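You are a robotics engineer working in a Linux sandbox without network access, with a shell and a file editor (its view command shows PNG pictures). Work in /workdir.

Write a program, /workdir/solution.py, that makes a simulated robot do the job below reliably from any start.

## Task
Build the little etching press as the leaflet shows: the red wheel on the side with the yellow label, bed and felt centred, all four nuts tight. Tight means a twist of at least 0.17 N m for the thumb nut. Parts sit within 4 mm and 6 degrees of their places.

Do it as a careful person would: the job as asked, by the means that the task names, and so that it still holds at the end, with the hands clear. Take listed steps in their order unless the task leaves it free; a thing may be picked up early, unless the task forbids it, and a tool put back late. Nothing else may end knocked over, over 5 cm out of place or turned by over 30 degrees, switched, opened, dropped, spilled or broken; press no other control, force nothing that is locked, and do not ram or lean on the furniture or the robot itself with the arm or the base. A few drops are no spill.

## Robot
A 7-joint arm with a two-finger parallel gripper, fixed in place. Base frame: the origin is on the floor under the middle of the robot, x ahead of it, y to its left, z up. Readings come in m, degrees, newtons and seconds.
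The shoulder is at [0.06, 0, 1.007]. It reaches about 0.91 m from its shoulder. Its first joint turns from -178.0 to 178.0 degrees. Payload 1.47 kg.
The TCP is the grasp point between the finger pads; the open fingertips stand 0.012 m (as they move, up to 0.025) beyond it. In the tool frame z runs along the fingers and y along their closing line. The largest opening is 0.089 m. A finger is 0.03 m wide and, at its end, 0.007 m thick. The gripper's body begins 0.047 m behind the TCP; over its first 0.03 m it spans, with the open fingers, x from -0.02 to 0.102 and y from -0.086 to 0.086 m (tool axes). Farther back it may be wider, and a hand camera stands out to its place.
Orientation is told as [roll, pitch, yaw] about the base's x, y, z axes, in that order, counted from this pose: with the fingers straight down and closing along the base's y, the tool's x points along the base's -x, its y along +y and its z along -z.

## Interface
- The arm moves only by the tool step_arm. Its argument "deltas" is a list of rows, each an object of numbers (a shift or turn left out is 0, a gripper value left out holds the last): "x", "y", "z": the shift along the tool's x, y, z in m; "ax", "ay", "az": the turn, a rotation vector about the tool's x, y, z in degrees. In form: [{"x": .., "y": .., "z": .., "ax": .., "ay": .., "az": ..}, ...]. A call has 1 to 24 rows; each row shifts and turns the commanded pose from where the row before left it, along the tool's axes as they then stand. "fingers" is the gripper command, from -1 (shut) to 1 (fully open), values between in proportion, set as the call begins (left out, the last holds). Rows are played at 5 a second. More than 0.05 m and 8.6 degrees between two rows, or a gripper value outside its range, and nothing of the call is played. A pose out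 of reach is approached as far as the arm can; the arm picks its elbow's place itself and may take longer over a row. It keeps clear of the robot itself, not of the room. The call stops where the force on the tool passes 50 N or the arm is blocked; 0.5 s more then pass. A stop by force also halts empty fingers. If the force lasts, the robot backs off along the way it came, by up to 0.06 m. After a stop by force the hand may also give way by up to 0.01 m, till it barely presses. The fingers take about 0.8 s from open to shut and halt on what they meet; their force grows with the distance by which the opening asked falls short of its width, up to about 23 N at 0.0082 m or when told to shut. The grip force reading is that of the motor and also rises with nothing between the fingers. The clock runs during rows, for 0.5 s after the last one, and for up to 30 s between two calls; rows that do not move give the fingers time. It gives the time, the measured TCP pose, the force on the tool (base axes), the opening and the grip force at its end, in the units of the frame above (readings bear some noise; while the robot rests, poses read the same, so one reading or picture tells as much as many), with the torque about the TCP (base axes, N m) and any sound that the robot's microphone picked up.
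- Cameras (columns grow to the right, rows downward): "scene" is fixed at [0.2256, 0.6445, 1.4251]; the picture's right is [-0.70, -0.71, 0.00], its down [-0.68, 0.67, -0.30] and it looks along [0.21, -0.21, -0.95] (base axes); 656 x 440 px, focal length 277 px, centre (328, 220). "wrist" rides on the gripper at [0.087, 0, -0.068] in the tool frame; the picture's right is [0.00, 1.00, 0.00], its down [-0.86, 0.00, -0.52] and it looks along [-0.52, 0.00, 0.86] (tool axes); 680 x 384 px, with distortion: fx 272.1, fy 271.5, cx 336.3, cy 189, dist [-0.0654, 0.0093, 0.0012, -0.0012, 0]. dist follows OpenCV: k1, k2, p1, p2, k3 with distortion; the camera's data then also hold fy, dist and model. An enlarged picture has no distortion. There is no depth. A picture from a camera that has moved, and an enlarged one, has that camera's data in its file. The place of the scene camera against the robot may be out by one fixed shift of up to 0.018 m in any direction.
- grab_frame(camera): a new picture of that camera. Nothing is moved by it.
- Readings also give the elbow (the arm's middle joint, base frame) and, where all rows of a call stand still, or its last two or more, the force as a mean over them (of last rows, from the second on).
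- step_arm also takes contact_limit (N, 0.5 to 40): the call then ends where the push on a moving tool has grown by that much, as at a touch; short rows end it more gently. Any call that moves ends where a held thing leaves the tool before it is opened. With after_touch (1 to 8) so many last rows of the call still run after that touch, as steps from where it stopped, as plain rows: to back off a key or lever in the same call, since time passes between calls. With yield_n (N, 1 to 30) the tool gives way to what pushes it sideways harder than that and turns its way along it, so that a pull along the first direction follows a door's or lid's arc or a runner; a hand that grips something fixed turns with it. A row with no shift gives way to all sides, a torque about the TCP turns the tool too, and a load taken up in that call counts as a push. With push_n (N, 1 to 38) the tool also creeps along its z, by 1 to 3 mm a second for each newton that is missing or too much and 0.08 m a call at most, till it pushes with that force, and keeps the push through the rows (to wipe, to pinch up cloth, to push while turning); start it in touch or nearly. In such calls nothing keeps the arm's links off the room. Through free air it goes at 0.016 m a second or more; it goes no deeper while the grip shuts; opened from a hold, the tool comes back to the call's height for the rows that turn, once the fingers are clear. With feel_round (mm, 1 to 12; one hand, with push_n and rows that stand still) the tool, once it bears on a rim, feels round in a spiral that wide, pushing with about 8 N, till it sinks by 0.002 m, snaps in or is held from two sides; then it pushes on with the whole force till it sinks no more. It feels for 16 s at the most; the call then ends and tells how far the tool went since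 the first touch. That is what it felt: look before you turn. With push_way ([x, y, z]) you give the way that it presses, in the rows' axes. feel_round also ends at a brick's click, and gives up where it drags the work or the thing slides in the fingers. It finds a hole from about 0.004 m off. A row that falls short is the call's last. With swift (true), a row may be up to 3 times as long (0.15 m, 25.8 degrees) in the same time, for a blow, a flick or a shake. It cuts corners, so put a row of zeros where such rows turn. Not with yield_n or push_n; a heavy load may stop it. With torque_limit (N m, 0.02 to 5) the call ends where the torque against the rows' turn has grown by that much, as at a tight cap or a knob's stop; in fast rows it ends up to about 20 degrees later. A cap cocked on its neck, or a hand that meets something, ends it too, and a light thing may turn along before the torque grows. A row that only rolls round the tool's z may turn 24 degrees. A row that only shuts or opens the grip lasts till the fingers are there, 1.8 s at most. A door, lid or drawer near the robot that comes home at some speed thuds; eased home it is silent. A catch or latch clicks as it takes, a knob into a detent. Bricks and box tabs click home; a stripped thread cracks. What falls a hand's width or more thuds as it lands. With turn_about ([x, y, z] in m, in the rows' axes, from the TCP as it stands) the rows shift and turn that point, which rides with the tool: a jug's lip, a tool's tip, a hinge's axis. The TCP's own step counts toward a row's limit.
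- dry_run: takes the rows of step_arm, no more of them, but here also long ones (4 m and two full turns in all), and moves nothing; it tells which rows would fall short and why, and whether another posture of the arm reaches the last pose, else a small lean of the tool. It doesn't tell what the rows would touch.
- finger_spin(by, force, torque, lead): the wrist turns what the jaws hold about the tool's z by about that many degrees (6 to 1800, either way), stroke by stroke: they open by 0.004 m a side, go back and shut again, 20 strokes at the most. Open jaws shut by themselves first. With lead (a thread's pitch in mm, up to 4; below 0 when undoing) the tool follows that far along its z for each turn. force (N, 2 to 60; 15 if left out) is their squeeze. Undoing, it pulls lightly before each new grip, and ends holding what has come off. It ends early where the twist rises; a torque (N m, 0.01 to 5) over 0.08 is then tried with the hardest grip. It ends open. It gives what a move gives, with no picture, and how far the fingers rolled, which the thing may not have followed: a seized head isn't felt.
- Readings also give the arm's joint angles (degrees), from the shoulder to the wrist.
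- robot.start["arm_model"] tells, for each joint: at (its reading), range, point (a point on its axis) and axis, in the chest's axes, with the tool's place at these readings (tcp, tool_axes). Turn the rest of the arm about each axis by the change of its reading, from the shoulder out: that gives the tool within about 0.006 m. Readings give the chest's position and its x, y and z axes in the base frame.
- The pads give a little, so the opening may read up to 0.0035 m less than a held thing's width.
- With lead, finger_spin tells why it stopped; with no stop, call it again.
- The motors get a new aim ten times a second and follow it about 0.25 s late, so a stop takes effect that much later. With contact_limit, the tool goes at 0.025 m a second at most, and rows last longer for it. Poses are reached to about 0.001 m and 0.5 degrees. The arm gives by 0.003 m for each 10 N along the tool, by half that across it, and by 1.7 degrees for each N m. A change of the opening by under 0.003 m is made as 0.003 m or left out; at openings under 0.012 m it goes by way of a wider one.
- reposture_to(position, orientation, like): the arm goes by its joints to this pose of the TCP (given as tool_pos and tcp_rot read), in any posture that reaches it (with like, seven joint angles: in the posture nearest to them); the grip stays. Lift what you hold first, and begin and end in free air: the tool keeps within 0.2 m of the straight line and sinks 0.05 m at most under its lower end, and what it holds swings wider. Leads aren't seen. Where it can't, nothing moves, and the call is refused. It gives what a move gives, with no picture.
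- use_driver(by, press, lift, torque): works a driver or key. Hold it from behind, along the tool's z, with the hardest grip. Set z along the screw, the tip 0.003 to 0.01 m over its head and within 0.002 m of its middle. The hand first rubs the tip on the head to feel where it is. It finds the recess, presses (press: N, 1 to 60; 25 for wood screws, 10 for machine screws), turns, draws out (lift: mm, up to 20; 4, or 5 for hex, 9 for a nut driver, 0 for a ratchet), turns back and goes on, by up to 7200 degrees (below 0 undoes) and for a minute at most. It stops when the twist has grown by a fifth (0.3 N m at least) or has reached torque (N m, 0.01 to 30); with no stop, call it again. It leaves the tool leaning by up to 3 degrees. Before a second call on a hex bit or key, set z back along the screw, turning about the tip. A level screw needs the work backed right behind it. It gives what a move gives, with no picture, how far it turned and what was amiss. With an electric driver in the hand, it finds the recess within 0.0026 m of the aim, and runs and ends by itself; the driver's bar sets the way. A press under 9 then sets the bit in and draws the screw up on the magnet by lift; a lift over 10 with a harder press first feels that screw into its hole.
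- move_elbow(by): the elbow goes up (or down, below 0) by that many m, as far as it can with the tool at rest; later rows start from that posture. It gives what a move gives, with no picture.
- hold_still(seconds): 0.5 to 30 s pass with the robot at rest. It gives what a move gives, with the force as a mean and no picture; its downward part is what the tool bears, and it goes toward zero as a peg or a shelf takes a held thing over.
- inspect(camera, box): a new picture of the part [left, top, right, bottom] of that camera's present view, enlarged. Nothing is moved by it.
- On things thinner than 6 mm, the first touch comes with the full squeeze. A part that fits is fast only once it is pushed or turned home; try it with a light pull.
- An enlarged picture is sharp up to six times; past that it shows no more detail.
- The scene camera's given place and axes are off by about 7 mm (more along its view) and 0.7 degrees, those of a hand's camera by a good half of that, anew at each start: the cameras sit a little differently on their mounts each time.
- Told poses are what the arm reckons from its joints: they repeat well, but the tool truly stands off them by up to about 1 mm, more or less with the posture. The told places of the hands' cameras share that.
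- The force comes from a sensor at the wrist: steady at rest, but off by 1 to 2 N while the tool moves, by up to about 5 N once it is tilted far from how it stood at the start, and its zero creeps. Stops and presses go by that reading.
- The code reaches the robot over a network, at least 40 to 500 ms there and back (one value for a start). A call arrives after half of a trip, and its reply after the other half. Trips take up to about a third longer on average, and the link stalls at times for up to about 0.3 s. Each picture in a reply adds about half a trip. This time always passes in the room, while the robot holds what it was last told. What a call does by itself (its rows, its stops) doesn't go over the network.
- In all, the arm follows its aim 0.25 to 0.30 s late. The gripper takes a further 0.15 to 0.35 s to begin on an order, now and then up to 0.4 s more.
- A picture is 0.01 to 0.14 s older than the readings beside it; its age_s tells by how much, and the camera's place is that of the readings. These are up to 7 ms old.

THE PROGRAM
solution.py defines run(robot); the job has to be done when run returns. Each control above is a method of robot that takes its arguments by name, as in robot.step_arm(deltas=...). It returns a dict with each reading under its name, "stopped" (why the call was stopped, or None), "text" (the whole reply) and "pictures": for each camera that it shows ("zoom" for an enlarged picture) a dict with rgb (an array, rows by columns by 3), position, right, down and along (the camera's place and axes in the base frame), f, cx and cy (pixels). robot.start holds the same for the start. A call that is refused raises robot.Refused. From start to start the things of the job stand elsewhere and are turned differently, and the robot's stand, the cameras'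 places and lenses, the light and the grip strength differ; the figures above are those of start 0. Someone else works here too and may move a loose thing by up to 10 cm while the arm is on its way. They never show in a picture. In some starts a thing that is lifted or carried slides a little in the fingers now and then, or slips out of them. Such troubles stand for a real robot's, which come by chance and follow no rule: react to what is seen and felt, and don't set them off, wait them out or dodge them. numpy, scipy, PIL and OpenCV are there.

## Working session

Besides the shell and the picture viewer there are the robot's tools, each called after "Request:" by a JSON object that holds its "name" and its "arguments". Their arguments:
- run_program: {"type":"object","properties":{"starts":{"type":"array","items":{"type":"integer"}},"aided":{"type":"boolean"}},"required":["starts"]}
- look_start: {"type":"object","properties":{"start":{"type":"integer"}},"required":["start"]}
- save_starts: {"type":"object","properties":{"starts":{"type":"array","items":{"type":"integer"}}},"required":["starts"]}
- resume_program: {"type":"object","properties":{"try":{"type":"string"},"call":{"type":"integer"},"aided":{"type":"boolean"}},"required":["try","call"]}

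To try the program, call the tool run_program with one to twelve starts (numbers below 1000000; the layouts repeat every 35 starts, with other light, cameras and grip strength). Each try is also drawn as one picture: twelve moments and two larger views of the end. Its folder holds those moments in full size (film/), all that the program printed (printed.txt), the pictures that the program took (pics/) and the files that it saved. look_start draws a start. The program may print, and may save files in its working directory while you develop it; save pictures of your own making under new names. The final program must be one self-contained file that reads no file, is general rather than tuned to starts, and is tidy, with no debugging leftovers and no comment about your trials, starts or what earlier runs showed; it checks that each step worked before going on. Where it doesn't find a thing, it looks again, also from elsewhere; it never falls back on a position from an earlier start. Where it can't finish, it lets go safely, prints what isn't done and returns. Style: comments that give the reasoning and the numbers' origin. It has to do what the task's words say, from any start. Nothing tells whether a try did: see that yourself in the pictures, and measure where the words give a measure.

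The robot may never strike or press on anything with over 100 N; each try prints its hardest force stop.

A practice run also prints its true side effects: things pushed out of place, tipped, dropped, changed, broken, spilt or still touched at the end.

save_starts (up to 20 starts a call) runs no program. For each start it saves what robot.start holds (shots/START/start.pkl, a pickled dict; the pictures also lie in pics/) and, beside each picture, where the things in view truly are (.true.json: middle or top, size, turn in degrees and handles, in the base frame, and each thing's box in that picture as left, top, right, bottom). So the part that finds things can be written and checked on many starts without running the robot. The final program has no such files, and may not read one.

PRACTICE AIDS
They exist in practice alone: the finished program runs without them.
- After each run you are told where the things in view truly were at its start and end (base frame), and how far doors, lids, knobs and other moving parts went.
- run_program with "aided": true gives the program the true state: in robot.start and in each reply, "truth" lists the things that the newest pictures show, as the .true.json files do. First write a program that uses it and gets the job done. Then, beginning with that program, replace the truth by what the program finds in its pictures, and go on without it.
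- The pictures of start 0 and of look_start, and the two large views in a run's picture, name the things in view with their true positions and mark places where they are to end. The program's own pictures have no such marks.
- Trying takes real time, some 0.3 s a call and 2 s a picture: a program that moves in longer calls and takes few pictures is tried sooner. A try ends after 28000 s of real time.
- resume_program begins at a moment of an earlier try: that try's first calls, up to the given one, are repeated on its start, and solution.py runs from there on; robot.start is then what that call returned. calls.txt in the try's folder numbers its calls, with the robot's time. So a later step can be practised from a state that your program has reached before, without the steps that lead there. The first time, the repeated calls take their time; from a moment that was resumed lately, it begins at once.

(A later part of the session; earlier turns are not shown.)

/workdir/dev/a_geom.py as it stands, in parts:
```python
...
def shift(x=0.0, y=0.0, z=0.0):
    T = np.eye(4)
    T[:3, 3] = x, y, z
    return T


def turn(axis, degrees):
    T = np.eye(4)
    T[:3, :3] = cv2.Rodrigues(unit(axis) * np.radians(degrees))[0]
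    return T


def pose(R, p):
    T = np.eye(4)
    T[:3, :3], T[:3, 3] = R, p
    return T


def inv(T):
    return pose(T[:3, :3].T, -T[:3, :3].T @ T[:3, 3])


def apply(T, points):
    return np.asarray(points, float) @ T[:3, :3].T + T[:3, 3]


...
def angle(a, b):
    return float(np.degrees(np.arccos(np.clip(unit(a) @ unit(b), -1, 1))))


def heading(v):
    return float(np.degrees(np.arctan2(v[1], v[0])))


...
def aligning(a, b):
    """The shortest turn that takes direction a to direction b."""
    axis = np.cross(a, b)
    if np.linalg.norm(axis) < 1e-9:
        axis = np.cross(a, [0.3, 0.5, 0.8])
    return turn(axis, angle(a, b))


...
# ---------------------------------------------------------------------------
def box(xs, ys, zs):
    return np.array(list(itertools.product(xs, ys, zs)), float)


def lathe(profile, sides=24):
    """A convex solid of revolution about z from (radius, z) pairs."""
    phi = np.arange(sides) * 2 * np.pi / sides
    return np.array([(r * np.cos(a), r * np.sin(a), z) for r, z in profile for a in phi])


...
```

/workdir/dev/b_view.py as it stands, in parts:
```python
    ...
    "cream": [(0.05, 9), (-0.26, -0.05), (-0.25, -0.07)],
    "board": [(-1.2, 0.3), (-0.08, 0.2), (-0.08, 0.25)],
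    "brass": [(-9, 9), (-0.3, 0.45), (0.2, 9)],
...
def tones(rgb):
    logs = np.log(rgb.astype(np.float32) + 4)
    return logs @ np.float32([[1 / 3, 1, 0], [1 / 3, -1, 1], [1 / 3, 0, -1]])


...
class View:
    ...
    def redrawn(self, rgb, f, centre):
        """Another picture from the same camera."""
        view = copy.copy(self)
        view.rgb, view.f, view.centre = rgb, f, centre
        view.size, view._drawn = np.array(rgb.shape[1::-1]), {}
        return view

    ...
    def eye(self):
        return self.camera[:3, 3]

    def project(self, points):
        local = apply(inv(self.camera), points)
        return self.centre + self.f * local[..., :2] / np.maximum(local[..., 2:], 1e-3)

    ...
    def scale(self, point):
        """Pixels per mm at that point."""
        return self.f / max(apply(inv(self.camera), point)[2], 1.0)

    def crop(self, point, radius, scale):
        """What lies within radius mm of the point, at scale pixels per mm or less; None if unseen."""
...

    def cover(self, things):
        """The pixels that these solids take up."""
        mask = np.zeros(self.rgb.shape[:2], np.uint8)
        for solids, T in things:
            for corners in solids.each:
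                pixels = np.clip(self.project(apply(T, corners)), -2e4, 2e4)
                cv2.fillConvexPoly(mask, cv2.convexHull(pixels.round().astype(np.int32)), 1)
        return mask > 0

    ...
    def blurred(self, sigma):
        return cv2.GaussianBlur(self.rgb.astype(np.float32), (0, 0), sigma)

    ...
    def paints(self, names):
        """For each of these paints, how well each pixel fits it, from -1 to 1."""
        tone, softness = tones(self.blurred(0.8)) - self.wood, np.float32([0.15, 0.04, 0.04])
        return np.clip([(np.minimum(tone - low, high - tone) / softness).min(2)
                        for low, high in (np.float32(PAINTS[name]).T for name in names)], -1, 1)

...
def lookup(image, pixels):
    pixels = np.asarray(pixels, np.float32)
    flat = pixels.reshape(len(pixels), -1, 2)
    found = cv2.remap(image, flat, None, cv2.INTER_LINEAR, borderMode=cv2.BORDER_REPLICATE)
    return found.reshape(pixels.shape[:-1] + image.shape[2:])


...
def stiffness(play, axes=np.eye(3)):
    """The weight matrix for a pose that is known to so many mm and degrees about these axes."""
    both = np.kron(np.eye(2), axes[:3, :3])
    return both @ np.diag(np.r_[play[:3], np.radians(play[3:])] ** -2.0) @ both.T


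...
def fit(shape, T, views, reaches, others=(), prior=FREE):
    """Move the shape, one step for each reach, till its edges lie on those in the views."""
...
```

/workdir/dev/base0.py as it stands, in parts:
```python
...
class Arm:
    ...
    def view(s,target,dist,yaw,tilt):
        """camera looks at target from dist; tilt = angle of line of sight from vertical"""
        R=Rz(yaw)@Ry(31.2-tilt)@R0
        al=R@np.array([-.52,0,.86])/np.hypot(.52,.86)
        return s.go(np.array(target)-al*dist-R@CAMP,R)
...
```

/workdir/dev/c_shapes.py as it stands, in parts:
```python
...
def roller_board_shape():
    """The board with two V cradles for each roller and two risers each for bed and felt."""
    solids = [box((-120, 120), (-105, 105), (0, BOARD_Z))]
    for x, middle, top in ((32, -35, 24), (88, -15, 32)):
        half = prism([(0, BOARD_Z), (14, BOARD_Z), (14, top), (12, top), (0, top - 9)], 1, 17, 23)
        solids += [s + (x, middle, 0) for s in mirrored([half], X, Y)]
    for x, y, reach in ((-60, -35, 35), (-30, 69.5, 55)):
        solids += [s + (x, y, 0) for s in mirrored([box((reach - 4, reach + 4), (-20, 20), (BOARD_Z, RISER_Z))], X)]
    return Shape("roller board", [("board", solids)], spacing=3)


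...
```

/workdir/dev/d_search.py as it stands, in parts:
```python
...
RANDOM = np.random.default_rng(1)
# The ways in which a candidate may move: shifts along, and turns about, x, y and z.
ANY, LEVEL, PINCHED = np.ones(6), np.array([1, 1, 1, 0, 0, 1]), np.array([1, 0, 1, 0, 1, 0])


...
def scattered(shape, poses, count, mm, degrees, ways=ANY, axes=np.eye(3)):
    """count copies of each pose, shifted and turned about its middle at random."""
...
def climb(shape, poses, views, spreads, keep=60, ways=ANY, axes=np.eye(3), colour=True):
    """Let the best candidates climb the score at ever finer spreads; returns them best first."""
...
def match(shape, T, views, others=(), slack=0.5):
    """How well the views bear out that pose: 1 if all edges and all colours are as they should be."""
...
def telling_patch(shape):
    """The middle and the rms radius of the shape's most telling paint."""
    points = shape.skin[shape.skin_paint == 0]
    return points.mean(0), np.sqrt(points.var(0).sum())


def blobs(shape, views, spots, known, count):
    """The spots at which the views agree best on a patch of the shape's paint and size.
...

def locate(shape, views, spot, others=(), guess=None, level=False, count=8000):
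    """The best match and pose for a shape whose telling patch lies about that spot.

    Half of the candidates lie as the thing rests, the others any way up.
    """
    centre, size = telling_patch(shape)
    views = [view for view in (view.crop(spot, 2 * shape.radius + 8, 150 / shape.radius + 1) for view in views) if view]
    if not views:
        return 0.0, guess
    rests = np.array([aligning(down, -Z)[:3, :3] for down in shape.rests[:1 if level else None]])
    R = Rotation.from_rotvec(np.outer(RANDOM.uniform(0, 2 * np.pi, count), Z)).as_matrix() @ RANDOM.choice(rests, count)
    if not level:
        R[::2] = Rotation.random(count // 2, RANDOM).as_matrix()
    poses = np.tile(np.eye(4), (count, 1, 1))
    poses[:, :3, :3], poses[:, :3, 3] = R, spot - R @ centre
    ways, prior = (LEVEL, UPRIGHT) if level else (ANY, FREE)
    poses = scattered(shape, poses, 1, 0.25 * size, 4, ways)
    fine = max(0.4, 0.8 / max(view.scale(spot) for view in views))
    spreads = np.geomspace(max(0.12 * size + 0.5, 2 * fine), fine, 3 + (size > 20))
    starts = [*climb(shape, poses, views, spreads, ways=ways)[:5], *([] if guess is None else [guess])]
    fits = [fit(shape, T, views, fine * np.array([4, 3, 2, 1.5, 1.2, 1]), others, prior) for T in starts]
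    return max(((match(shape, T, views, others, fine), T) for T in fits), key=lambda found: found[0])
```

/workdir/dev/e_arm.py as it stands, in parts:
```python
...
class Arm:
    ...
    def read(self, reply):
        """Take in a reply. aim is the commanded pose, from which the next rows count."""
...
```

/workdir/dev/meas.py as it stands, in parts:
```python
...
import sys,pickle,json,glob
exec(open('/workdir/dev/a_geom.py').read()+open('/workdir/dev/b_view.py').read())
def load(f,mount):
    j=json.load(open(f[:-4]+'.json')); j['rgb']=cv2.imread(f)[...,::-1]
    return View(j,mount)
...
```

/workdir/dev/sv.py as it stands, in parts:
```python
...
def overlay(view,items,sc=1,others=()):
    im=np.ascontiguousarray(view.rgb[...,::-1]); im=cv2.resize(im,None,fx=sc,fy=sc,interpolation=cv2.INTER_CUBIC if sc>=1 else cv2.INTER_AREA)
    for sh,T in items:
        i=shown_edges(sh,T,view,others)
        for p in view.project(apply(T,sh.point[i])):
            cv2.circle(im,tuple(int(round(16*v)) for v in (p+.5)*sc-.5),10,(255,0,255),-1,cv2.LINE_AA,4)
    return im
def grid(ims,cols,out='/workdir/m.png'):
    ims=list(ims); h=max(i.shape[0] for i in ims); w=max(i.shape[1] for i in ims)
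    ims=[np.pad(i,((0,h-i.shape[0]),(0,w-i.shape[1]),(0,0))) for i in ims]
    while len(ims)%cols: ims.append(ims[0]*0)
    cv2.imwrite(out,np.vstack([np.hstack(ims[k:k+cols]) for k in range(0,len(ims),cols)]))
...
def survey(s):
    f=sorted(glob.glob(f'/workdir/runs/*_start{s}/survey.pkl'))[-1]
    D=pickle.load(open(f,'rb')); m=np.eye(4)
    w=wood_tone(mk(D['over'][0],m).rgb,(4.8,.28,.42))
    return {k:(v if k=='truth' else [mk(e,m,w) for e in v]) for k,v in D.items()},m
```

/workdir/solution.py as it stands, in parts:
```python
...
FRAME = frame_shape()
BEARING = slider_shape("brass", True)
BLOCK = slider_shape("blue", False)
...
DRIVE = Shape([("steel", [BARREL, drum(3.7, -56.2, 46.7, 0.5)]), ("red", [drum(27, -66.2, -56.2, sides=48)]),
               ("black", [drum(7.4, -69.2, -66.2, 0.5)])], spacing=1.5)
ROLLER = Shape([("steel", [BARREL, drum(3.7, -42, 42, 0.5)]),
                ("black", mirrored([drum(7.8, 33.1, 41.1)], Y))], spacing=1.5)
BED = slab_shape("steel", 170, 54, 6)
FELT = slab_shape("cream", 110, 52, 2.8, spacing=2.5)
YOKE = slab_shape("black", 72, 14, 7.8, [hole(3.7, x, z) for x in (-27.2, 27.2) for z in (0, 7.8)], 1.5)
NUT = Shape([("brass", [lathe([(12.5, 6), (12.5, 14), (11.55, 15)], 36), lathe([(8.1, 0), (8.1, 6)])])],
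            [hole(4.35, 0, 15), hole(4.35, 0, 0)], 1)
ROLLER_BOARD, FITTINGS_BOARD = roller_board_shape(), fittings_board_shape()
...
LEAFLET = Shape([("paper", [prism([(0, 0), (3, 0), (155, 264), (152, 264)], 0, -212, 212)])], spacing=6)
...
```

View /workdir/m.png

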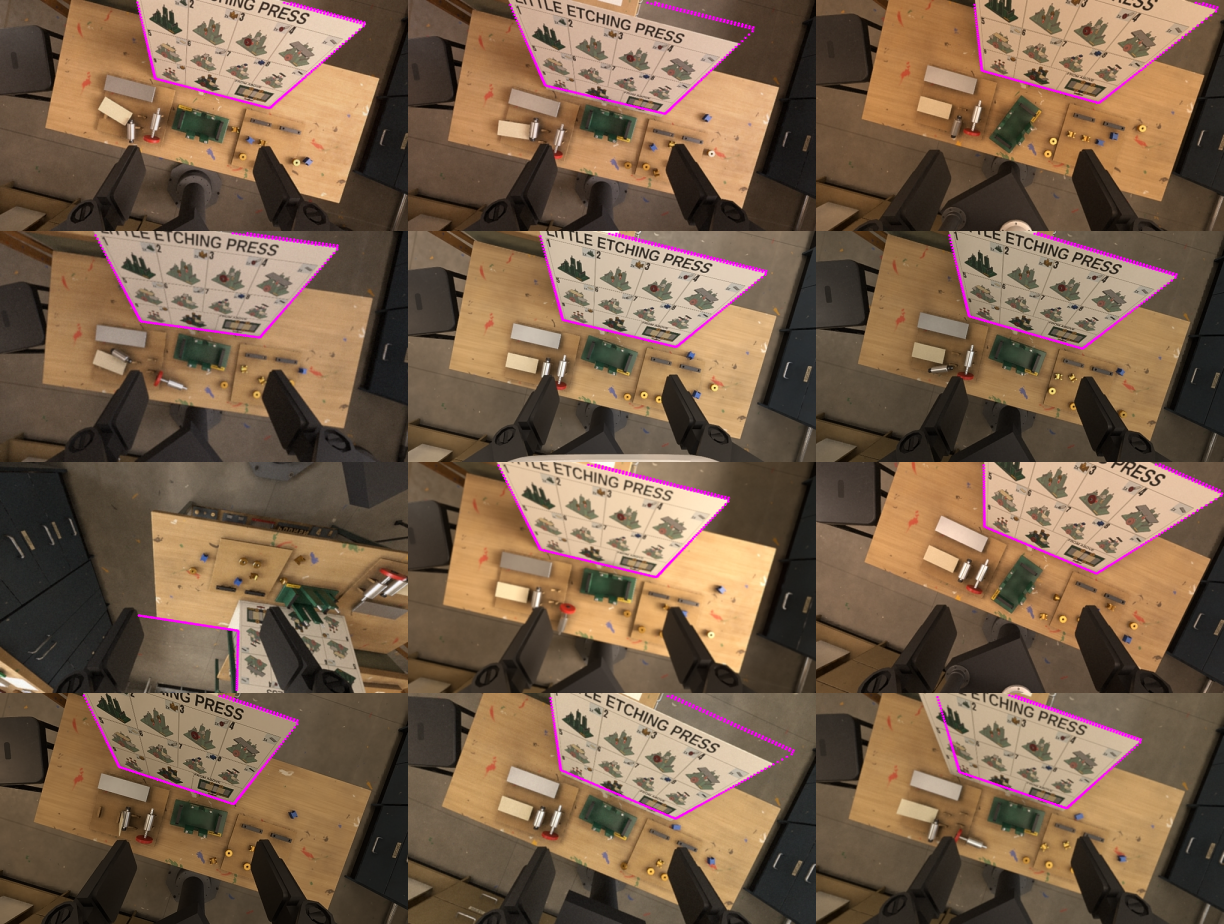

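```bash
cd /workdir && python3 - <<'EOF'
p='/workdir/dev/d_search.py'; s=open(p).read()
s=s.replace('''ANY, LEVEL, PINCHED = np.ones(6), np.array([1, 1, 1, 0, 0, 1]), np.array([1, 0, 1, 0, 1, 0])
''','''ANY, LEVEL, FLAT, PINCHED = np.array([[1, 1, 1, 1, 1, 1], [1, 1, 1, 0, 0, 1], [1, 1, 0, 0, 0, 1], [1, 0, 1, 0, 1, 0]])
''')
i=s.index('def locate(')
s=s[:i]+'''def best_fit(shape, poses, views, spread, others=(), guesses=(), ways=ANY, axes=np.eye(3)):
    """The best match and pose that candidates lead to, which may be off by about spread mm."""
    middle = poses[:, :3, 3].mean(0)
    fine = max(0.4, 0.8 / max(view.scale(middle) for view in views))
    spreads = np.geomspace(max(spread, 2 * fine), fine, 3 + (spread > 4 * fine))
    prior = stiffness(np.where(ways, [20, 20, 20, 60, 60, 60], 0.02), axes)
    fits = [fit(shape, T, views, fine * np.array([4, 3, 2, 1.5, 1.2, 1]), others, prior)
            for T in (*climb(shape, poses, views, spreads, 60, ways, axes)[:5], *guesses)]
    return max(((match(shape, T, views, others, fine), T) for T in fits), key=lambda found: found[0])


def cropped(shape, views, spot):
    """The views cut down to that place, and to as many pixels as the shape needs."""
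    crops = (view.crop(spot, 2 * shape.radius + 8, 150 / shape.radius + 1) for view in views)
    return [crop for crop in crops if crop]


def locate(shape, views, spot, others=(), guesses=(), ways=ANY, count=6000):
    """The best match and pose for a shape whose telling patch lies about that spot.

    Half of the candidates lie as the thing rests, the others any way up that is allowed.
    """
    centre, size = telling_patch(shape)
    views = cropped(shape, views, spot)
    if not views:
        return 0.0, shift(*(spot - centre))
    rests = np.array([aligning(down, -Z)[:3, :3] for down in shape.rests])
    R = Rotation.from_rotvec(np.outer(RANDOM.uniform(0, 2 * np.pi, count), Z)).as_matrix() @ RANDOM.choice(rests, count)
    if ways.all():
        R[::2] = Rotation.random(count // 2, RANDOM).as_matrix()
    poses = np.tile(np.eye(4), (count, 1, 1))
    poses[:, :3, :3], poses[:, :3, 3] = R, spot - R @ centre
    poses = scattered(shape, poses, 1, 0.25 * size + 1, 4, ways)
    return best_fit(shape, poses, views, 0.12 * size + 0.5, others, guesses, ways)
'''
open(p,'w').write(s)
p='/workdir/dev/a_geom.py'; s=open(p).read()
s=s.replace('''def lathe(''','''def lattice(xs, ys, zs):
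    return np.stack(np.meshgrid(xs, ys, zs, indexing="ij"), -1).reshape(-1, 3).astype(float)


def lathe(''')
s=s.replace('''def box(xs, ys, zs):
    return np.array(list(itertools.product(xs, ys, zs)), float)


def lattice(xs, ys, zs):
    return np''','''def box(xs, ys, zs):
    """All points with these coordinates: the corners of a box, or a lattice."""
    return np''')
open(p,'w').write(s)
EOF
cat > dev/t4.py <<'EOF'
exec(open('/workdir/dev/sv.py').read())
np.set_printoptions(suppress=True,precision=2,linewidth=200)
C=pickle.load(open('dev/cal5.pkl','rb')); P=pickle.load(open('dev/poses.pkl','rb'))
ims=[]; OUT={}
for s in C:
    D,m=survey(s); F=C[s][0]; m[:]=C[s][1]; V=D['over']+D['pano'][1:2]; B=F[2,3]
    t0=time.time()
    spots=F[:3,3]+box(np.arange(-400,401,15.),np.arange(-400,401,15.),[telling_patch(LEAFLET)[0][2]])
    R=[locate(LEAFLET,V,b,[(FRAME,F)],ways=FLAT) for b in blobs(LEAFLET,V,spots,[],2)]
    sc,L=max(R,key=lambda r:r[0]); out=['%.2f'%r[0] for r in R]+[(inv(L)@F)[:3,3].round(),round(heading(L[:3,0]),1),round(time.time()-t0,1)]
    known=[(FRAME,F),(LEAFLET,L)]; V=D['pano']
    for sh in (ROLLER_BOARD,FITTINGS_BOARD):
        t0=time.time()
        pts=apply(L,box(np.arange(-480,481,12.),np.arange(-270,-30,12.),[0]))
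        pts=pts[np.min([np.linalg.norm((pts-T[:3,3])[:,:2],axis=1) for _,T in known],0)>140]
        poses=np.array([pose((turn(Z,a+b)@L)[:3,:3],p) for a in (0,90,180,270) for b in (-3,3) for p in pts])
        W=[v.crop(F[:3,3],900,1) for v in V]
        sc,T=best_fit(sh,poses,W,6,known,ways=FLAT); known.append((sh,T))
        out+=['%.2f'%sc,(inv(L)@T)[:2,3].round(),round(heading((inv(L)@T)[:3,0]),1),round(time.time()-t0,1)]
    print(s,*out); OUT[s]=known
    ims.append(overlay(D['over'][0],known,.6))
grid(ims,3); pickle.dump({s:[T for _,T in k] for s,k in OUT.items()},open('dev/big.pkl','wb'))
EOF
python3 dev/t4.py
```

```text
0 0.58 0.26 [ -15. -119.    0.] -45.1 3.2 0.22 [ 241. -168.] -0.0 2.5 0.29 [-481. -163.] 90.2 1.8
1 0.47 0.64 [ 31. -69.   0.] -45.0 4.2 0.22 [ 289. -123.] -179.9 2.2 0.26 [  21. -219.] 178.5 1.9
2 0.60 0.60 [ -51. -149.    0.] -44.6 3.7 0.26 [ 215. -157.] 89.4 1.8 0.38 [ 425. -169.] -90.4 1.5
3 0.69 0.15 [ 16. -79.   0.] -43.9 3.9 0.22 [ 263. -137.] 179.1 2.2 0.32 [ 460. -173.] -91.0 1.9
4 0.45 0.55 [-19. -86.   0.] -44.9 3.3 0.21 [ 227. -132.] 179.8 1.9 0.27 [-481. -160.] -90.2 1.6
5 0.63 0.27 [ -8. -88.   0.] -45.2 3.7 0.20 [ 249. -128.] 0.3 1.9 0.30 [ 448. -160.] -89.9 1.5
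6 0.27 0.14 [-453. -217.    0.] -39.5 9.9 0.29 [-212. -286.] -95.6 3.1 0.23 [-319.  -59.] -5.5 2.9
7 0.56 0.19 [ 51. -69.   0.] -45.1 3.9 0.18 [ 279. -145.] -90.6 2.3 0.27 [-199. -130.] 0.0 1.9
8 0.76 0.58 [ -33. -141.   -0.] -44.9 4.3 0.21 [ 248. -127.] 0.3 1.9 0.34 [ 447. -162.] -90.1 1.6
9 0.61 0.48 [109. -84.   0.] -45.5 3.4 0.19 [ 358. -129.] -179.2 2.0 0.28 [ 111. -236.] -175.3 1.5
10 0.68 0.44 [ -1. -78.   0.] -90.0 3.4 0.21 [ 234. -151.] -90.1 2.2 0.30 [ -13. -229.] 177.9 1.7
13 0.44 0.33 [-330. -273.    0.] -45.0 3.5 0.21 [ -58. -127.] 90.0 2.2 0.30 [ 100. -162.] -0.4 1.6
```

```bash
cd /workdir && cat > dev/t5.py <<'EOF'
exec(open('/workdir/dev/sv.py').read())
C=pickle.load(open('dev/cal5.pkl','rb')); P=pickle.load(open('dev/poses.pkl','rb'))
ims=[]
for s in (0,3,9,10,2,7):
    D,m=survey(s); F=C[s][0]; m[:]=C[s][1]
    A=pose(turn(Z,-90 if s==10 else -45)[:3,:3],F[:3,3])
    g=apply(A,box(np.arange(-450,451,1.3),np.arange(170,-200,-1.3),[8])); sh=(len(np.arange(-450,451,1.3)),-1,2)
    v=D['over'][0] if s in(0,3,9) else D['over'][1]
    t=tones(lookup(v.blurred(.6),v.project(g).reshape(sh).transpose(1,0,2)))-v.wood
    ims.append(np.clip(128+t*(250,900,700),0,255).astype(np.uint8)[...,[0,0,0]]); ims.append(np.clip(128+(t[...,1]+t[...,2])*600,0,255).astype(np.uint8)[...,None].repeat(3,2))
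grid(ims,2)
EOF
python3 dev/t5.py
```

```text
(no output)
```

View /workdir/m.png

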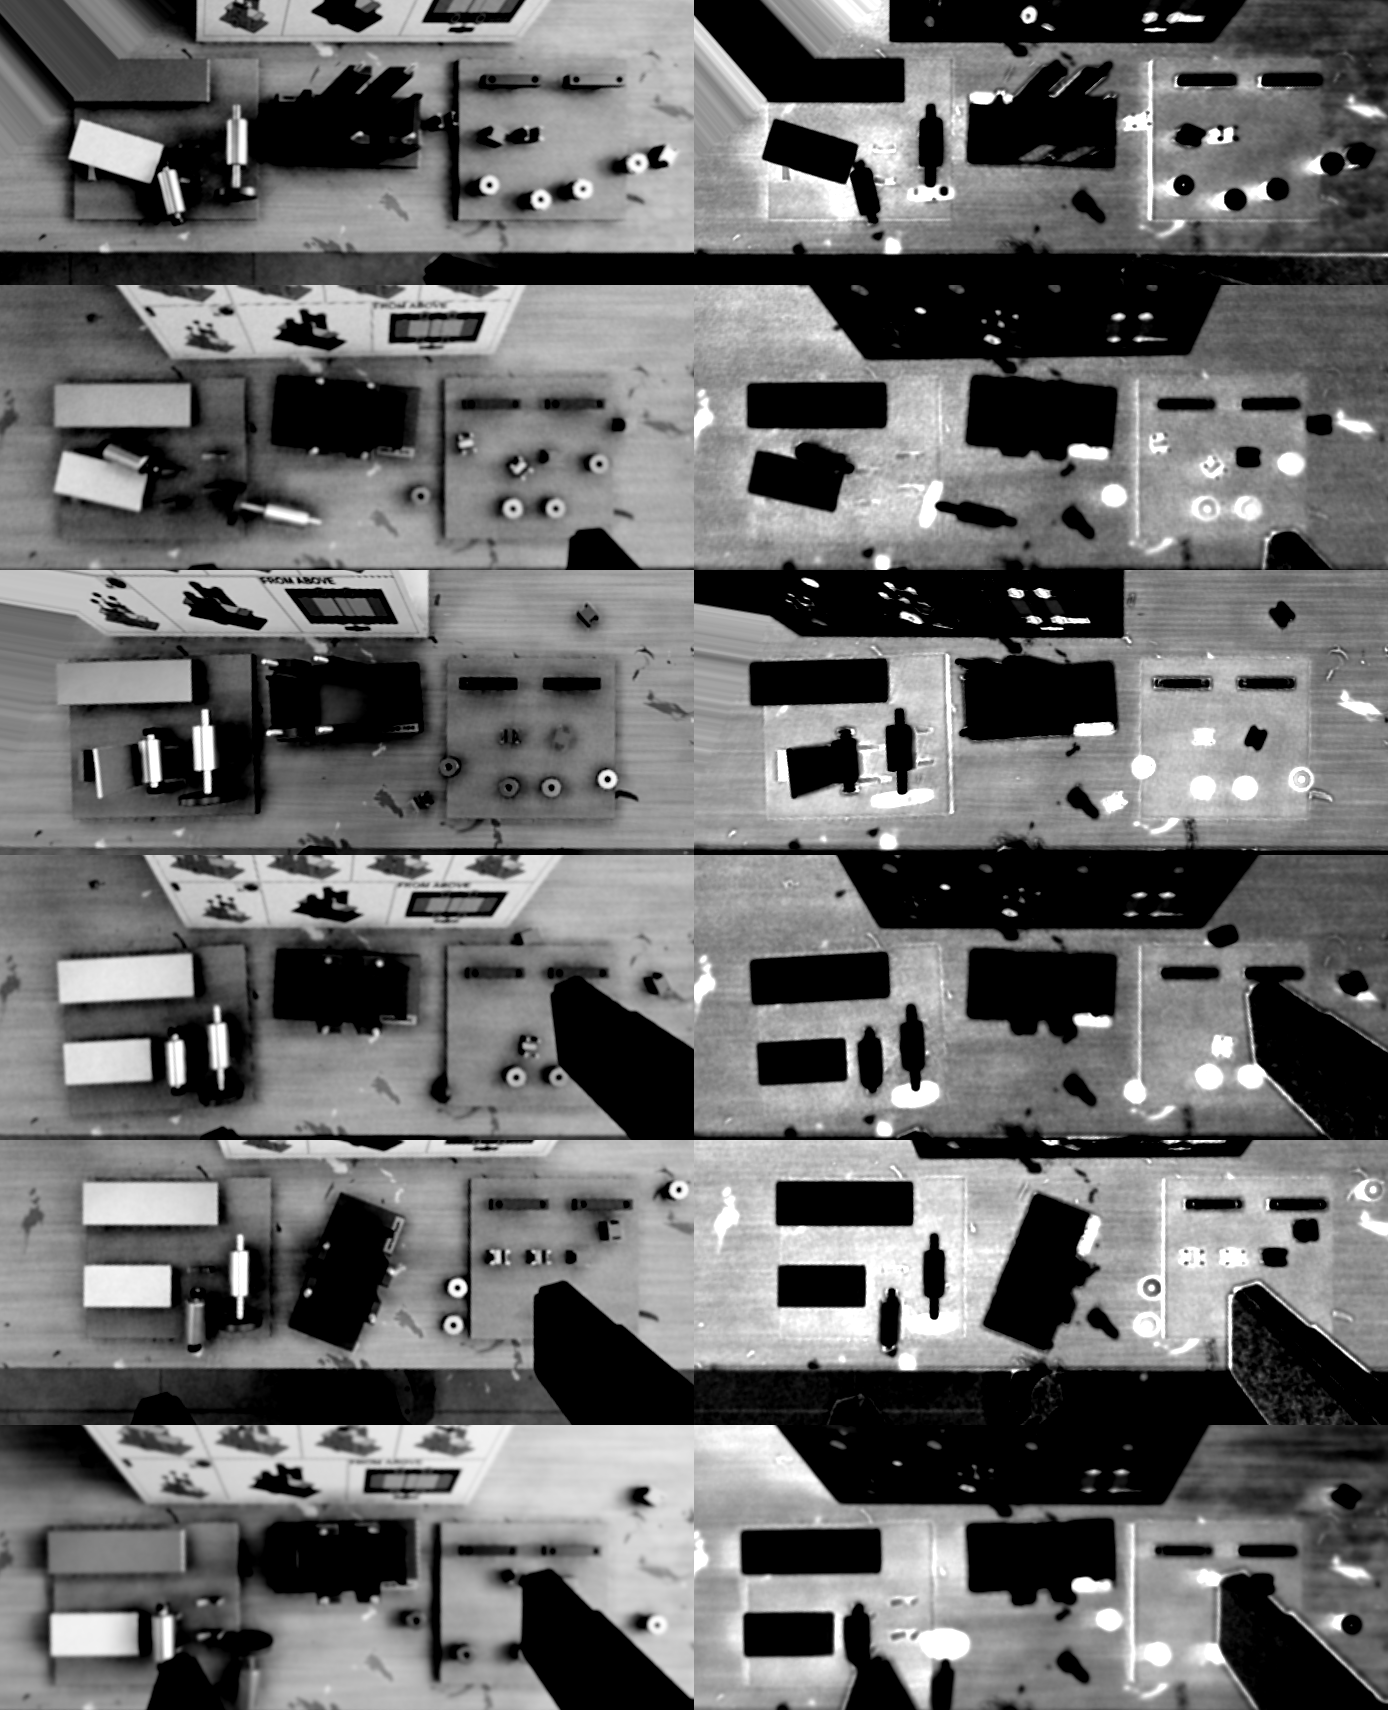

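```bash
cd /workdir && python3 - <<'EOF'
p='/workdir/dev/b_view.py'; s=open(p).read()
s=s.replace('''    def cover(self, things):''','''    def relief(self):
        """The picture with its faint steps from wood to wood stretched, and all else blanked."""
        tone = tones(self.blurred(0.8))
        wood = cv2.erode(np.float32(self.paints(("wood",))[0] > 0), np.ones((5, 5)))[..., None]
        local = cv2.GaussianBlur(tone * wood, (0, 0), 8) / (cv2.GaussianBlur(wood, (0, 0), 8)[..., None] + 1e-6)
        rgb = np.clip(128 + (tone - local) * wood * (250, 400, 400), 0, 255).astype(np.uint8)
        return self.redrawn(rgb, self.f, self.centre)

    def cover(self, things):''')
s=s.replace('''    "board": [(-1.2, 0.3), (-0.08, 0.2), (-0.08, 0.25)],''','''    "wood": [(-1.3, 0.5), (-0.1, 0.25), (-0.12, 0.4)],''')
open(p,'w').write(s)
p='/workdir/dev/c_shapes.py'; s=open(p).read()
s=s.replace('("board", ','("wood", ')
open(p,'w').write(s)
p='/workdir/dev/d_search.py'; s=open(p).read()
s=s.replace('''def best_fit(shape, poses, views, spread, others=(), guesses=(), ways=ANY, axes=np.eye(3)):''','''def best_fit(shape, poses, views, spread, others=(), guesses=(), ways=ANY, axes=np.eye(3), colour=True):''')
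s=s.replace("climb(shape, poses, views, spreads, 60, ways, axes)[:5]","climb(shape, poses, views, spreads, 60, ways, axes, colour)[:5]")
s=s.replace("    return max(((match(shape, T, views, others, fine), T) for T in fits)","    score = match if colour else agreement\n    return max(((score(shape, T, views, others, fine), T) for T in fits)")
open(p,'w').write(s)
EOF
cat > dev/t4.py <<'EOF'
exec(open('/workdir/dev/sv.py').read())
np.set_printoptions(suppress=True,precision=2,linewidth=200)
C=pickle.load(open('dev/cal5.pkl','rb')); P=pickle.load(open('dev/poses.pkl','rb'))
ims=[]; OUT={}
for s in C:
    D,m=survey(s); F=C[s][0]; m[:]=C[s][1]; V=D['over']+D['pano'][1:2]; B=F[2,3]
    t0=time.time()
    poses=np.array([pose(turn(Z,heading(F[:3,3]-(60,0,0))-90+a)[:3,:3],F[:3,3]+p) for a in range(-60,61,5) for p in box(np.arange(-220,221,16.),np.arange(-220,221,16.),[0])])
    sc,L=best_fit(LEAFLET,poses,[v.crop(F[:3,3],900,.5) for v in V],10,[(FRAME,F)],ways=FLAT)
    out=['%.2f'%sc,(inv(L)@F)[:3,3].round(),round(heading(L[:3,0]),1),round(time.time()-t0,1)]
    known=[(FRAME,F),(LEAFLET,L)]; V=D['pano']
    W=[v.crop(F[:3,3],900,1).relief() for v in V]
    for sh in (ROLLER_BOARD,FITTINGS_BOARD):
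        t0=time.time()
        pts=apply(L,box(np.arange(-480,481,8.),np.arange(-270,-30,8.),[0]))
        pts=pts[np.min([np.linalg.norm((pts-T[:3,3])[:,:2],axis=1) for _,T in known],0)>140]
        poses=np.array([pose((turn(Z,b)@L)[:3,:3],p) for b in (-4,0,4) for p in pts])
        sc,T=best_fit(sh,poses,W,4,known,ways=FLAT,colour=False); known.append((sh,T))
        out+=['%.2f'%sc,(inv(L)@T)[:2,3].round(),round(heading((inv(L)@T)[:3,0]),1),round(time.time()-t0,1)]
    bed=[T for n,T in P[s] if n=='press bed'][0]; yk=np.mean([T[:3,3] for n,T in P[s] if n=='yoke bar'],0)
    print(s,*out,'| bed',(inv(known[2][1])@bed)[:2,3],'yoke',apply(inv(known[3][1]),yk)[:2]); OUT[s]=known
    if s in(0,9): ims.append(overlay(W[1],known,.8))
grid(ims,1); pickle.dump({s:[T for _,T in k] for s,k in OUT.items()},open('dev/big.pkl','wb'))
EOF
python3 dev/t4.py
```

```text
0 0.59 [ -15. -119.    0.] -45.1 1.7 0.23 [-250. -130.] 0.0 1.5 0.36 [ 240. -131.] 0.0 0.6 | bed [-32.11  70.3 ] yoke [-0.48 71.18]
1 0.66 [ 31. -69.   0.] -45.0 1.8 0.28 [-208. -129.] -3.4 1.5 0.40 [ 279. -122.] -0.2 0.6 | bed [-29.55  68.99] yoke [-0.15 68.62]
2 0.56 [ -51. -150.    0.] -44.7 1.7 0.27 [ 230. -133.] -0.4 1.3 0.36 [-259.  -33.] -0.7 0.5 | bed [-528.86   68.9 ] yoke [478.49 -26.44]
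3 0.73 [ 17. -79.   0.] -44.1 1.9 0.32 [-236. -130.] -0.9 1.4 0.36 [ 253. -137.] -0.9 0.6 | bed [-32.71  69.17] yoke [-0.22 69.5 ]
4 0.58 [-20. -87.   0.] -44.7 1.7 0.22 [ 226. -133.] -0.2 1.4 0.35 [-244. -146.] 0.8 0.6 | bed [-511.98   52.24] yoke [460.27  77.39]
5 0.66 [ -8. -88.   0.] -45.2 1.8 0.29 [-250. -125.] 2.0 1.4 0.35 [ 241. -128.] 0.2 0.6 | bed [-29.67  70.06] yoke [ 0.45 69.28]
6 0.61 [-12. -71.  -0.] -44.5 1.8 0.46 [-258. -272.] -3.9 2.8 0.60 [ 230. -133.] -0.6 0.6 | bed [-40.14 202.37] yoke [-3.42 75.98]
7 0.60 [ 51. -69.   0.] -45.1 1.7 0.27 [-209. -131.] 0.5 1.4 0.39 [ 284. -130.] 0.1 0.5 | bed [-31.6   69.26] yoke [-0.68 70.31]
8 0.70 [ -33. -141.   -0.] -44.9 1.5 0.21 [ 249. -127.] 0.1 1.3 0.30 [-228. -126.] -3.7 0.5 | bed [-516.45   74.17] yoke [463.39  97.99]
9 0.67 [108. -85.  -0.] -45.3 1.6 0.29 [-132. -132.] 1.3 1.2 0.32 [ 347. -133.] 0.2 0.5 | bed [-33.05  70.02] yoke [ 0.99 70.89]
10 0.69 [ -1. -78.   0.] -90.0 1.6 0.23 [-247. -133.] 2.9 1.3 0.35 [ 239. -129.] 0.6 0.5 | bed [-31.49  68.92] yoke [ 0.89 69.39]
13 0.69 [ 57. -71.   0.] -45.1 1.6 0.32 [-206. -124.] -0.4 1.2 0.37 [ 284. -124.] -0.1 0.5 | bed [-31.35  69.34] yoke [-0.06 70.25]
```

```bash
cd /workdir && cat > dev/t6.py <<'EOF'
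exec(open('/workdir/dev/sv.py').read())
np.set_printoptions(suppress=True,precision=1,linewidth=200)
C=pickle.load(open('dev/cal5.pkl','rb')); P=pickle.load(open('dev/poses.pkl','rb')); G=pickle.load(open('dev/big.pkl','rb'))
N={'drive roller':DRIVE,'press bed':BED,'felt pad':FELT,'top roller':ROLLER,'brass bearing':BEARING,'pressure block':BLOCK,'yoke bar':YOKE,'thumb nut':NUT}
for s in map(int,sys.argv[1:]):
    D,m=survey(s); F=C[s][0]; m[:]=C[s][1]; V=D['pano']; L=G[s][1]
    known=[(FRAME,F),(LEAFLET,L)]; t0=time.time(); out=[]
    spots=apply(L,box(np.arange(-560,561,4.),np.arange(-330,200,4.),[8,16,24,34,50]))
    for shapes,n in (((DRIVE,),1),((BED,),1),((FELT,),1),((ROLLER,),1),((YOKE,),2),((BLOCK,),2),((NUT,BEARING),6)):
        R=[]
        for b in blobs(shapes[0],V,spots,known,n+3):
            r=[(*locate(sh,V,b,known),sh) for sh in shapes]; r.sort(key=lambda x:-x[0]); R.append(r)
        o=[]
        for r in R:
            sc,T,sh=r[0]
            d=[(np.linalg.norm(apply(T,sh.middle)-apply(U,sh.middle)),U) for nm,U in P[s] if N.get(nm) is sh]; e,U=min(d,key=lambda x:x[0])
            ax=sh.axis if sh.axis is not None else Z
            an=min(angle(T[:3,:3]@S[:3,:3]@ax,U[:3,:3]@ax) for S in sh.twins)
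            o.append('%s%.2f%s%s'%(sh.name[:2] if len(shapes)>1 else '',sc,'/%.2f'%r[1][0] if len(r)>1 else '','*' if e<3 and an<8 else '(%.0f,%.0f)'%(e,an) if e<15 else ''))
        R.sort(key=lambda r:-r[0][0]); known+=[(r[0][2],r[0][1]) for r in R[:n]]
        out.append(shapes[0].name.split()[-1]+' '+' '.join(o))
    print(s,' | '.join(out),round(time.time()-t0),flush=True)
EOF
(python3 dev/t6.py 0 1 2 3 4 5 & python3 dev/t6.py 6 7 8 9 10 13; wait)
```

```text
6 roller 0.45(7,1) 0.49* 0.28 0.20 | bed 0.45 0.23 0.14 0.07 | felt 0.13 0.42 | roller 0.18 0.14 0.16 0.17 | bar 0.37 0.45 0.34 0.06 0.00 | block 0.62* 0.62* 0.45(13,100) 0.29 0.43 | nut be0.74/0.47(6,55) be0.73/0.43(6,55) th0.51/0.23* th0.63/0.32* be0.60/0.31 th0.52/0.21(9,4) th0.63/0.41* th0.64/0.27* th0.51/0.17(13,5) 47
0 roller 0.51* 0.07 0.27(4,5) 0.09 | bed 0.38 0.41 0.60(8,5) 0.36 | felt 0.73* 0.38 0.41(15,9) 0.10 | roller 0.14 0.06 0.10 0.10 | bar 0.22 0.40 0.29 0.29 0.13 | block 0.55* 0.58* 0.29(8,171) 0.16 0.32(8,175) | nut th0.51/0.23* th0.50/0.25* be0.57/0.28* be0.61/0.34* th0.47/0.23* th0.43/0.24* be0.40/0.31(14,58) th0.52/0.25* be0.23/0.17 48
7 roller 0.41* 0.26* 0.38* 0.06 | bed 0.53* 0.39 0.28 0.14 | felt 0.38 0.56* 0.38 0.08 | roller 0.36* 0.14 0.15 0.20 | bar 0.25 0.06 0.20 0.07 0.25 | block 0.56* 0.41* 0.26 0.13 0.31(3,76) | nut be0.37/0.22* th0.41/0.20* be0.40/0.24* th0.40/0.23* be0.65/0.36 be0.50/0.26 th0.41/0.24* be0.47/0.39 be0.42/0.28 44
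1 roller 0.50* 0.29(9,0) 0.07 0.49* | bed 0.60(9,10) 0.63(14,5) 0.28 0.14 | felt 0.64* 0.44 0.39 0.06 | roller 0.51* 0.18 0.18 0.13 | bar 0.06 0.09 0.34 0.05 0.08 | block 0.70* 0.50* 0.30 0.16 0.28(11,74) | nut th0.58/0.24* th0.51/0.25* be0.55/0.30* be0.53/0.32* th0.49/0.22* be0.53/0.45 be0.51/0.31 be0.52/0.44 be0.55/0.38 42
2 roller 0.42* 0.06 0.21 0.04 | bed 0.28 0.28 0.26 0.53 | felt 0.73* 0.55 0.55(8,3) 0.70* | roller 0.11 0.11 0.41* 0.10 | bar 0.11 0.28 0.41 0.30 0.28 | block 0.71* 0.61* 0.45(7,2) 0.14 0.39(8,73) | nut th0.57/0.27* th0.68/0.27* th0.53/0.22* be0.59/0.33* be0.55/0.33* th0.52/0.26* be0.27/0.24 th0.34/0.32 th0.42/0.28(3,6) 46
8 roller 0.05 0.41* 0.04 0.20(14,5) | bed 0.06 0.28 0.32 0.28 | felt 0.77* 0.47 0.31 0.63* | roller 0.14 0.14 0.12 0.11 | bar 0.16 0.03 0.37 0.20 0.23 | block 0.58* 0.67* 0.44(10,13) 0.40(5,21) 0.14 | nut th0.55/0.27* th0.52/0.29* th0.56/0.29* th0.55/0.30* be0.52/0.31* be0.53/0.31* th0.55/0.26* be0.34/0.31(13,78) th0.51/0.21* 47
9 roller 0.58* 0.05 0.25(13,1) 0.58* | bed 0.70(10,1) 0.37 0.45 0.45 | felt 0.38(5,1) 0.31 0.13 0.16 | roller 0.14 0.14 0.12 0.04 | bar 0.11 0.03 0.04 0.10 0.14 | block 0.69* 0.73* 0.33(8,173) 0.37(5,0) 0.15 | nut th0.58/0.31* th0.58/0.28* th0.57/0.27* th0.58/0.31* be0.76/0.33* be0.61/0.31* th0.58/0.31* be0.61/0.37 be0.57/0.43 45
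3 roller 0.45* 0.16 0.09 0.21(5,10) | bed 0.59(3,2) 0.61 0.63 0.35 | felt 0.58* 0.37(8,7) 0.34 0.34(6,12) | roller 0.17 0.19 0.13 0.17 | bar 0.17 0.14 0.14 0.11 0.08 | block 0.70* 0.81* 0.45(12,56) 0.16 0.38(9,89) | nut th0.53/0.27* th0.49/0.23* th0.51/0.25* be0.56/0.25* be0.60/0.27* th0.48/0.21* th0.49/0.23* be0.46/0.35 th0.48/0.27* 49
10 roller 0.52* 0.05 0.29(4,3) 0.52* | bed 0.66(9,3) 0.13 0.40 0.33 | felt 0.82* 0.44 0.51(12,8) 0.58(11,6) | roller 0.01 0.10 0.09 0.29 | bar 0.03 0.34 0.04 0.28 0.06 | block 0.66* 0.67* 0.28(13,12) 0.16 0.29(8,2) | nut th0.62/0.24* th0.56/0.27* th0.50/0.25* be0.62/0.30* be0.62/0.32* be0.44/0.25(6,1) be0.41/0.34 be0.40/0.36 th0.49/0.20* 43
4 roller 0.48* 0.30(4,4) 0.04 0.47* | bed 0.68(3,2) 0.29 0.30 0.30 | felt 0.77* 0.72(4,3) 0.50 0.45 | roller 0.05 0.01 0.08 0.07 | bar 0.07 0.01 0.07 0.01 0.01 | block 0.58* 0.65* 0.28 0.51(6,1) 0.15 | nut th0.53/0.26* th0.51/0.28* be0.56/0.28* th0.45/0.26* be0.57/0.30* be0.49/0.35 th0.32/0.22(5,19) th0.47/0.27* be0.57/0.29* 45
13 roller 0.44* 0.26* 0.07 0.44* | bed 0.56(8,2) 0.29 0.35 0.45 | felt 0.42(7,20) 0.49(4,5) 0.31 0.28 | roller 0.01 0.01 0.15 0.19 | bar 0.29 0.09 0.02 0.09 0.10 | block 0.51* 0.58* 0.35 0.16 0.26(11,179) | nut th0.48/0.21* th0.44/0.21* be0.54/0.27* th0.47/0.22* be0.42/0.25* th0.45/0.20* th0.44/0.22* th0.44/0.21* th0.30/0.21(4,18) 42
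5 roller 0.43* 0.07 0.33(5,2) 0.42* | bed 0.49(6,5) 0.46 0.04 0.41 | felt 0.69* 0.47 0.35 0.46 | roller 0.01 0.05 0.02 0.12 | bar 0.14 0.07 0.04 0.15 0.08 | block 0.50* 0.60* 0.24 0.41(9,88) 0.16 | nut th0.52/0.29* th0.56/0.34* th0.58/0.25* th0.49/0.26* be0.49/0.38 be0.47/0.27* be0.58/0.34 th0.52/0.24* be0.52/0.29* 42
```

```bash
cd /workdir && cat > dev/t7.py <<'EOF'
exec(open('/workdir/dev/sv.py').read())
C=pickle.load(open('dev/cal5.pkl','rb')); P=pickle.load(open('dev/poses.pkl','rb')); G=pickle.load(open('dev/big.pkl','rb'))
s=1
D,m=survey(s); F=C[s][0]; m[:]=C[s][1]; V=D['pano']; L=G[s][1]
known=[(FRAME,F),(LEAFLET,L)]
spots=apply(L,box(np.arange(-560,561,4.),np.arange(-330,200,4.),[8,16,24,34,50]))
it=[];S=[]
for sh,n in ((BED,4),(YOKE,5),(BEARING,9)):
    for b in blobs(sh,V,spots,known,n):
        sc,T=locate(sh,V,b,known); it.append((sh,T)); S.append((b,sc))
ims=[]
for v in (V[0],V[2]):
    im=overlay(v,it,.7)
    for b,sc in S:
        p=(v.project(b)*.7).astype(int); cv2.circle(im,tuple(map(int,p)),4,(0,255,0),-1); cv2.putText(im,'%.2f'%sc,tuple(map(int,p+5)),0,.5,(255,255,0),1)
    ims.append(im)
grid(ims,1)
EOF
python3 dev/t7.py
```

```text
(no output)
```

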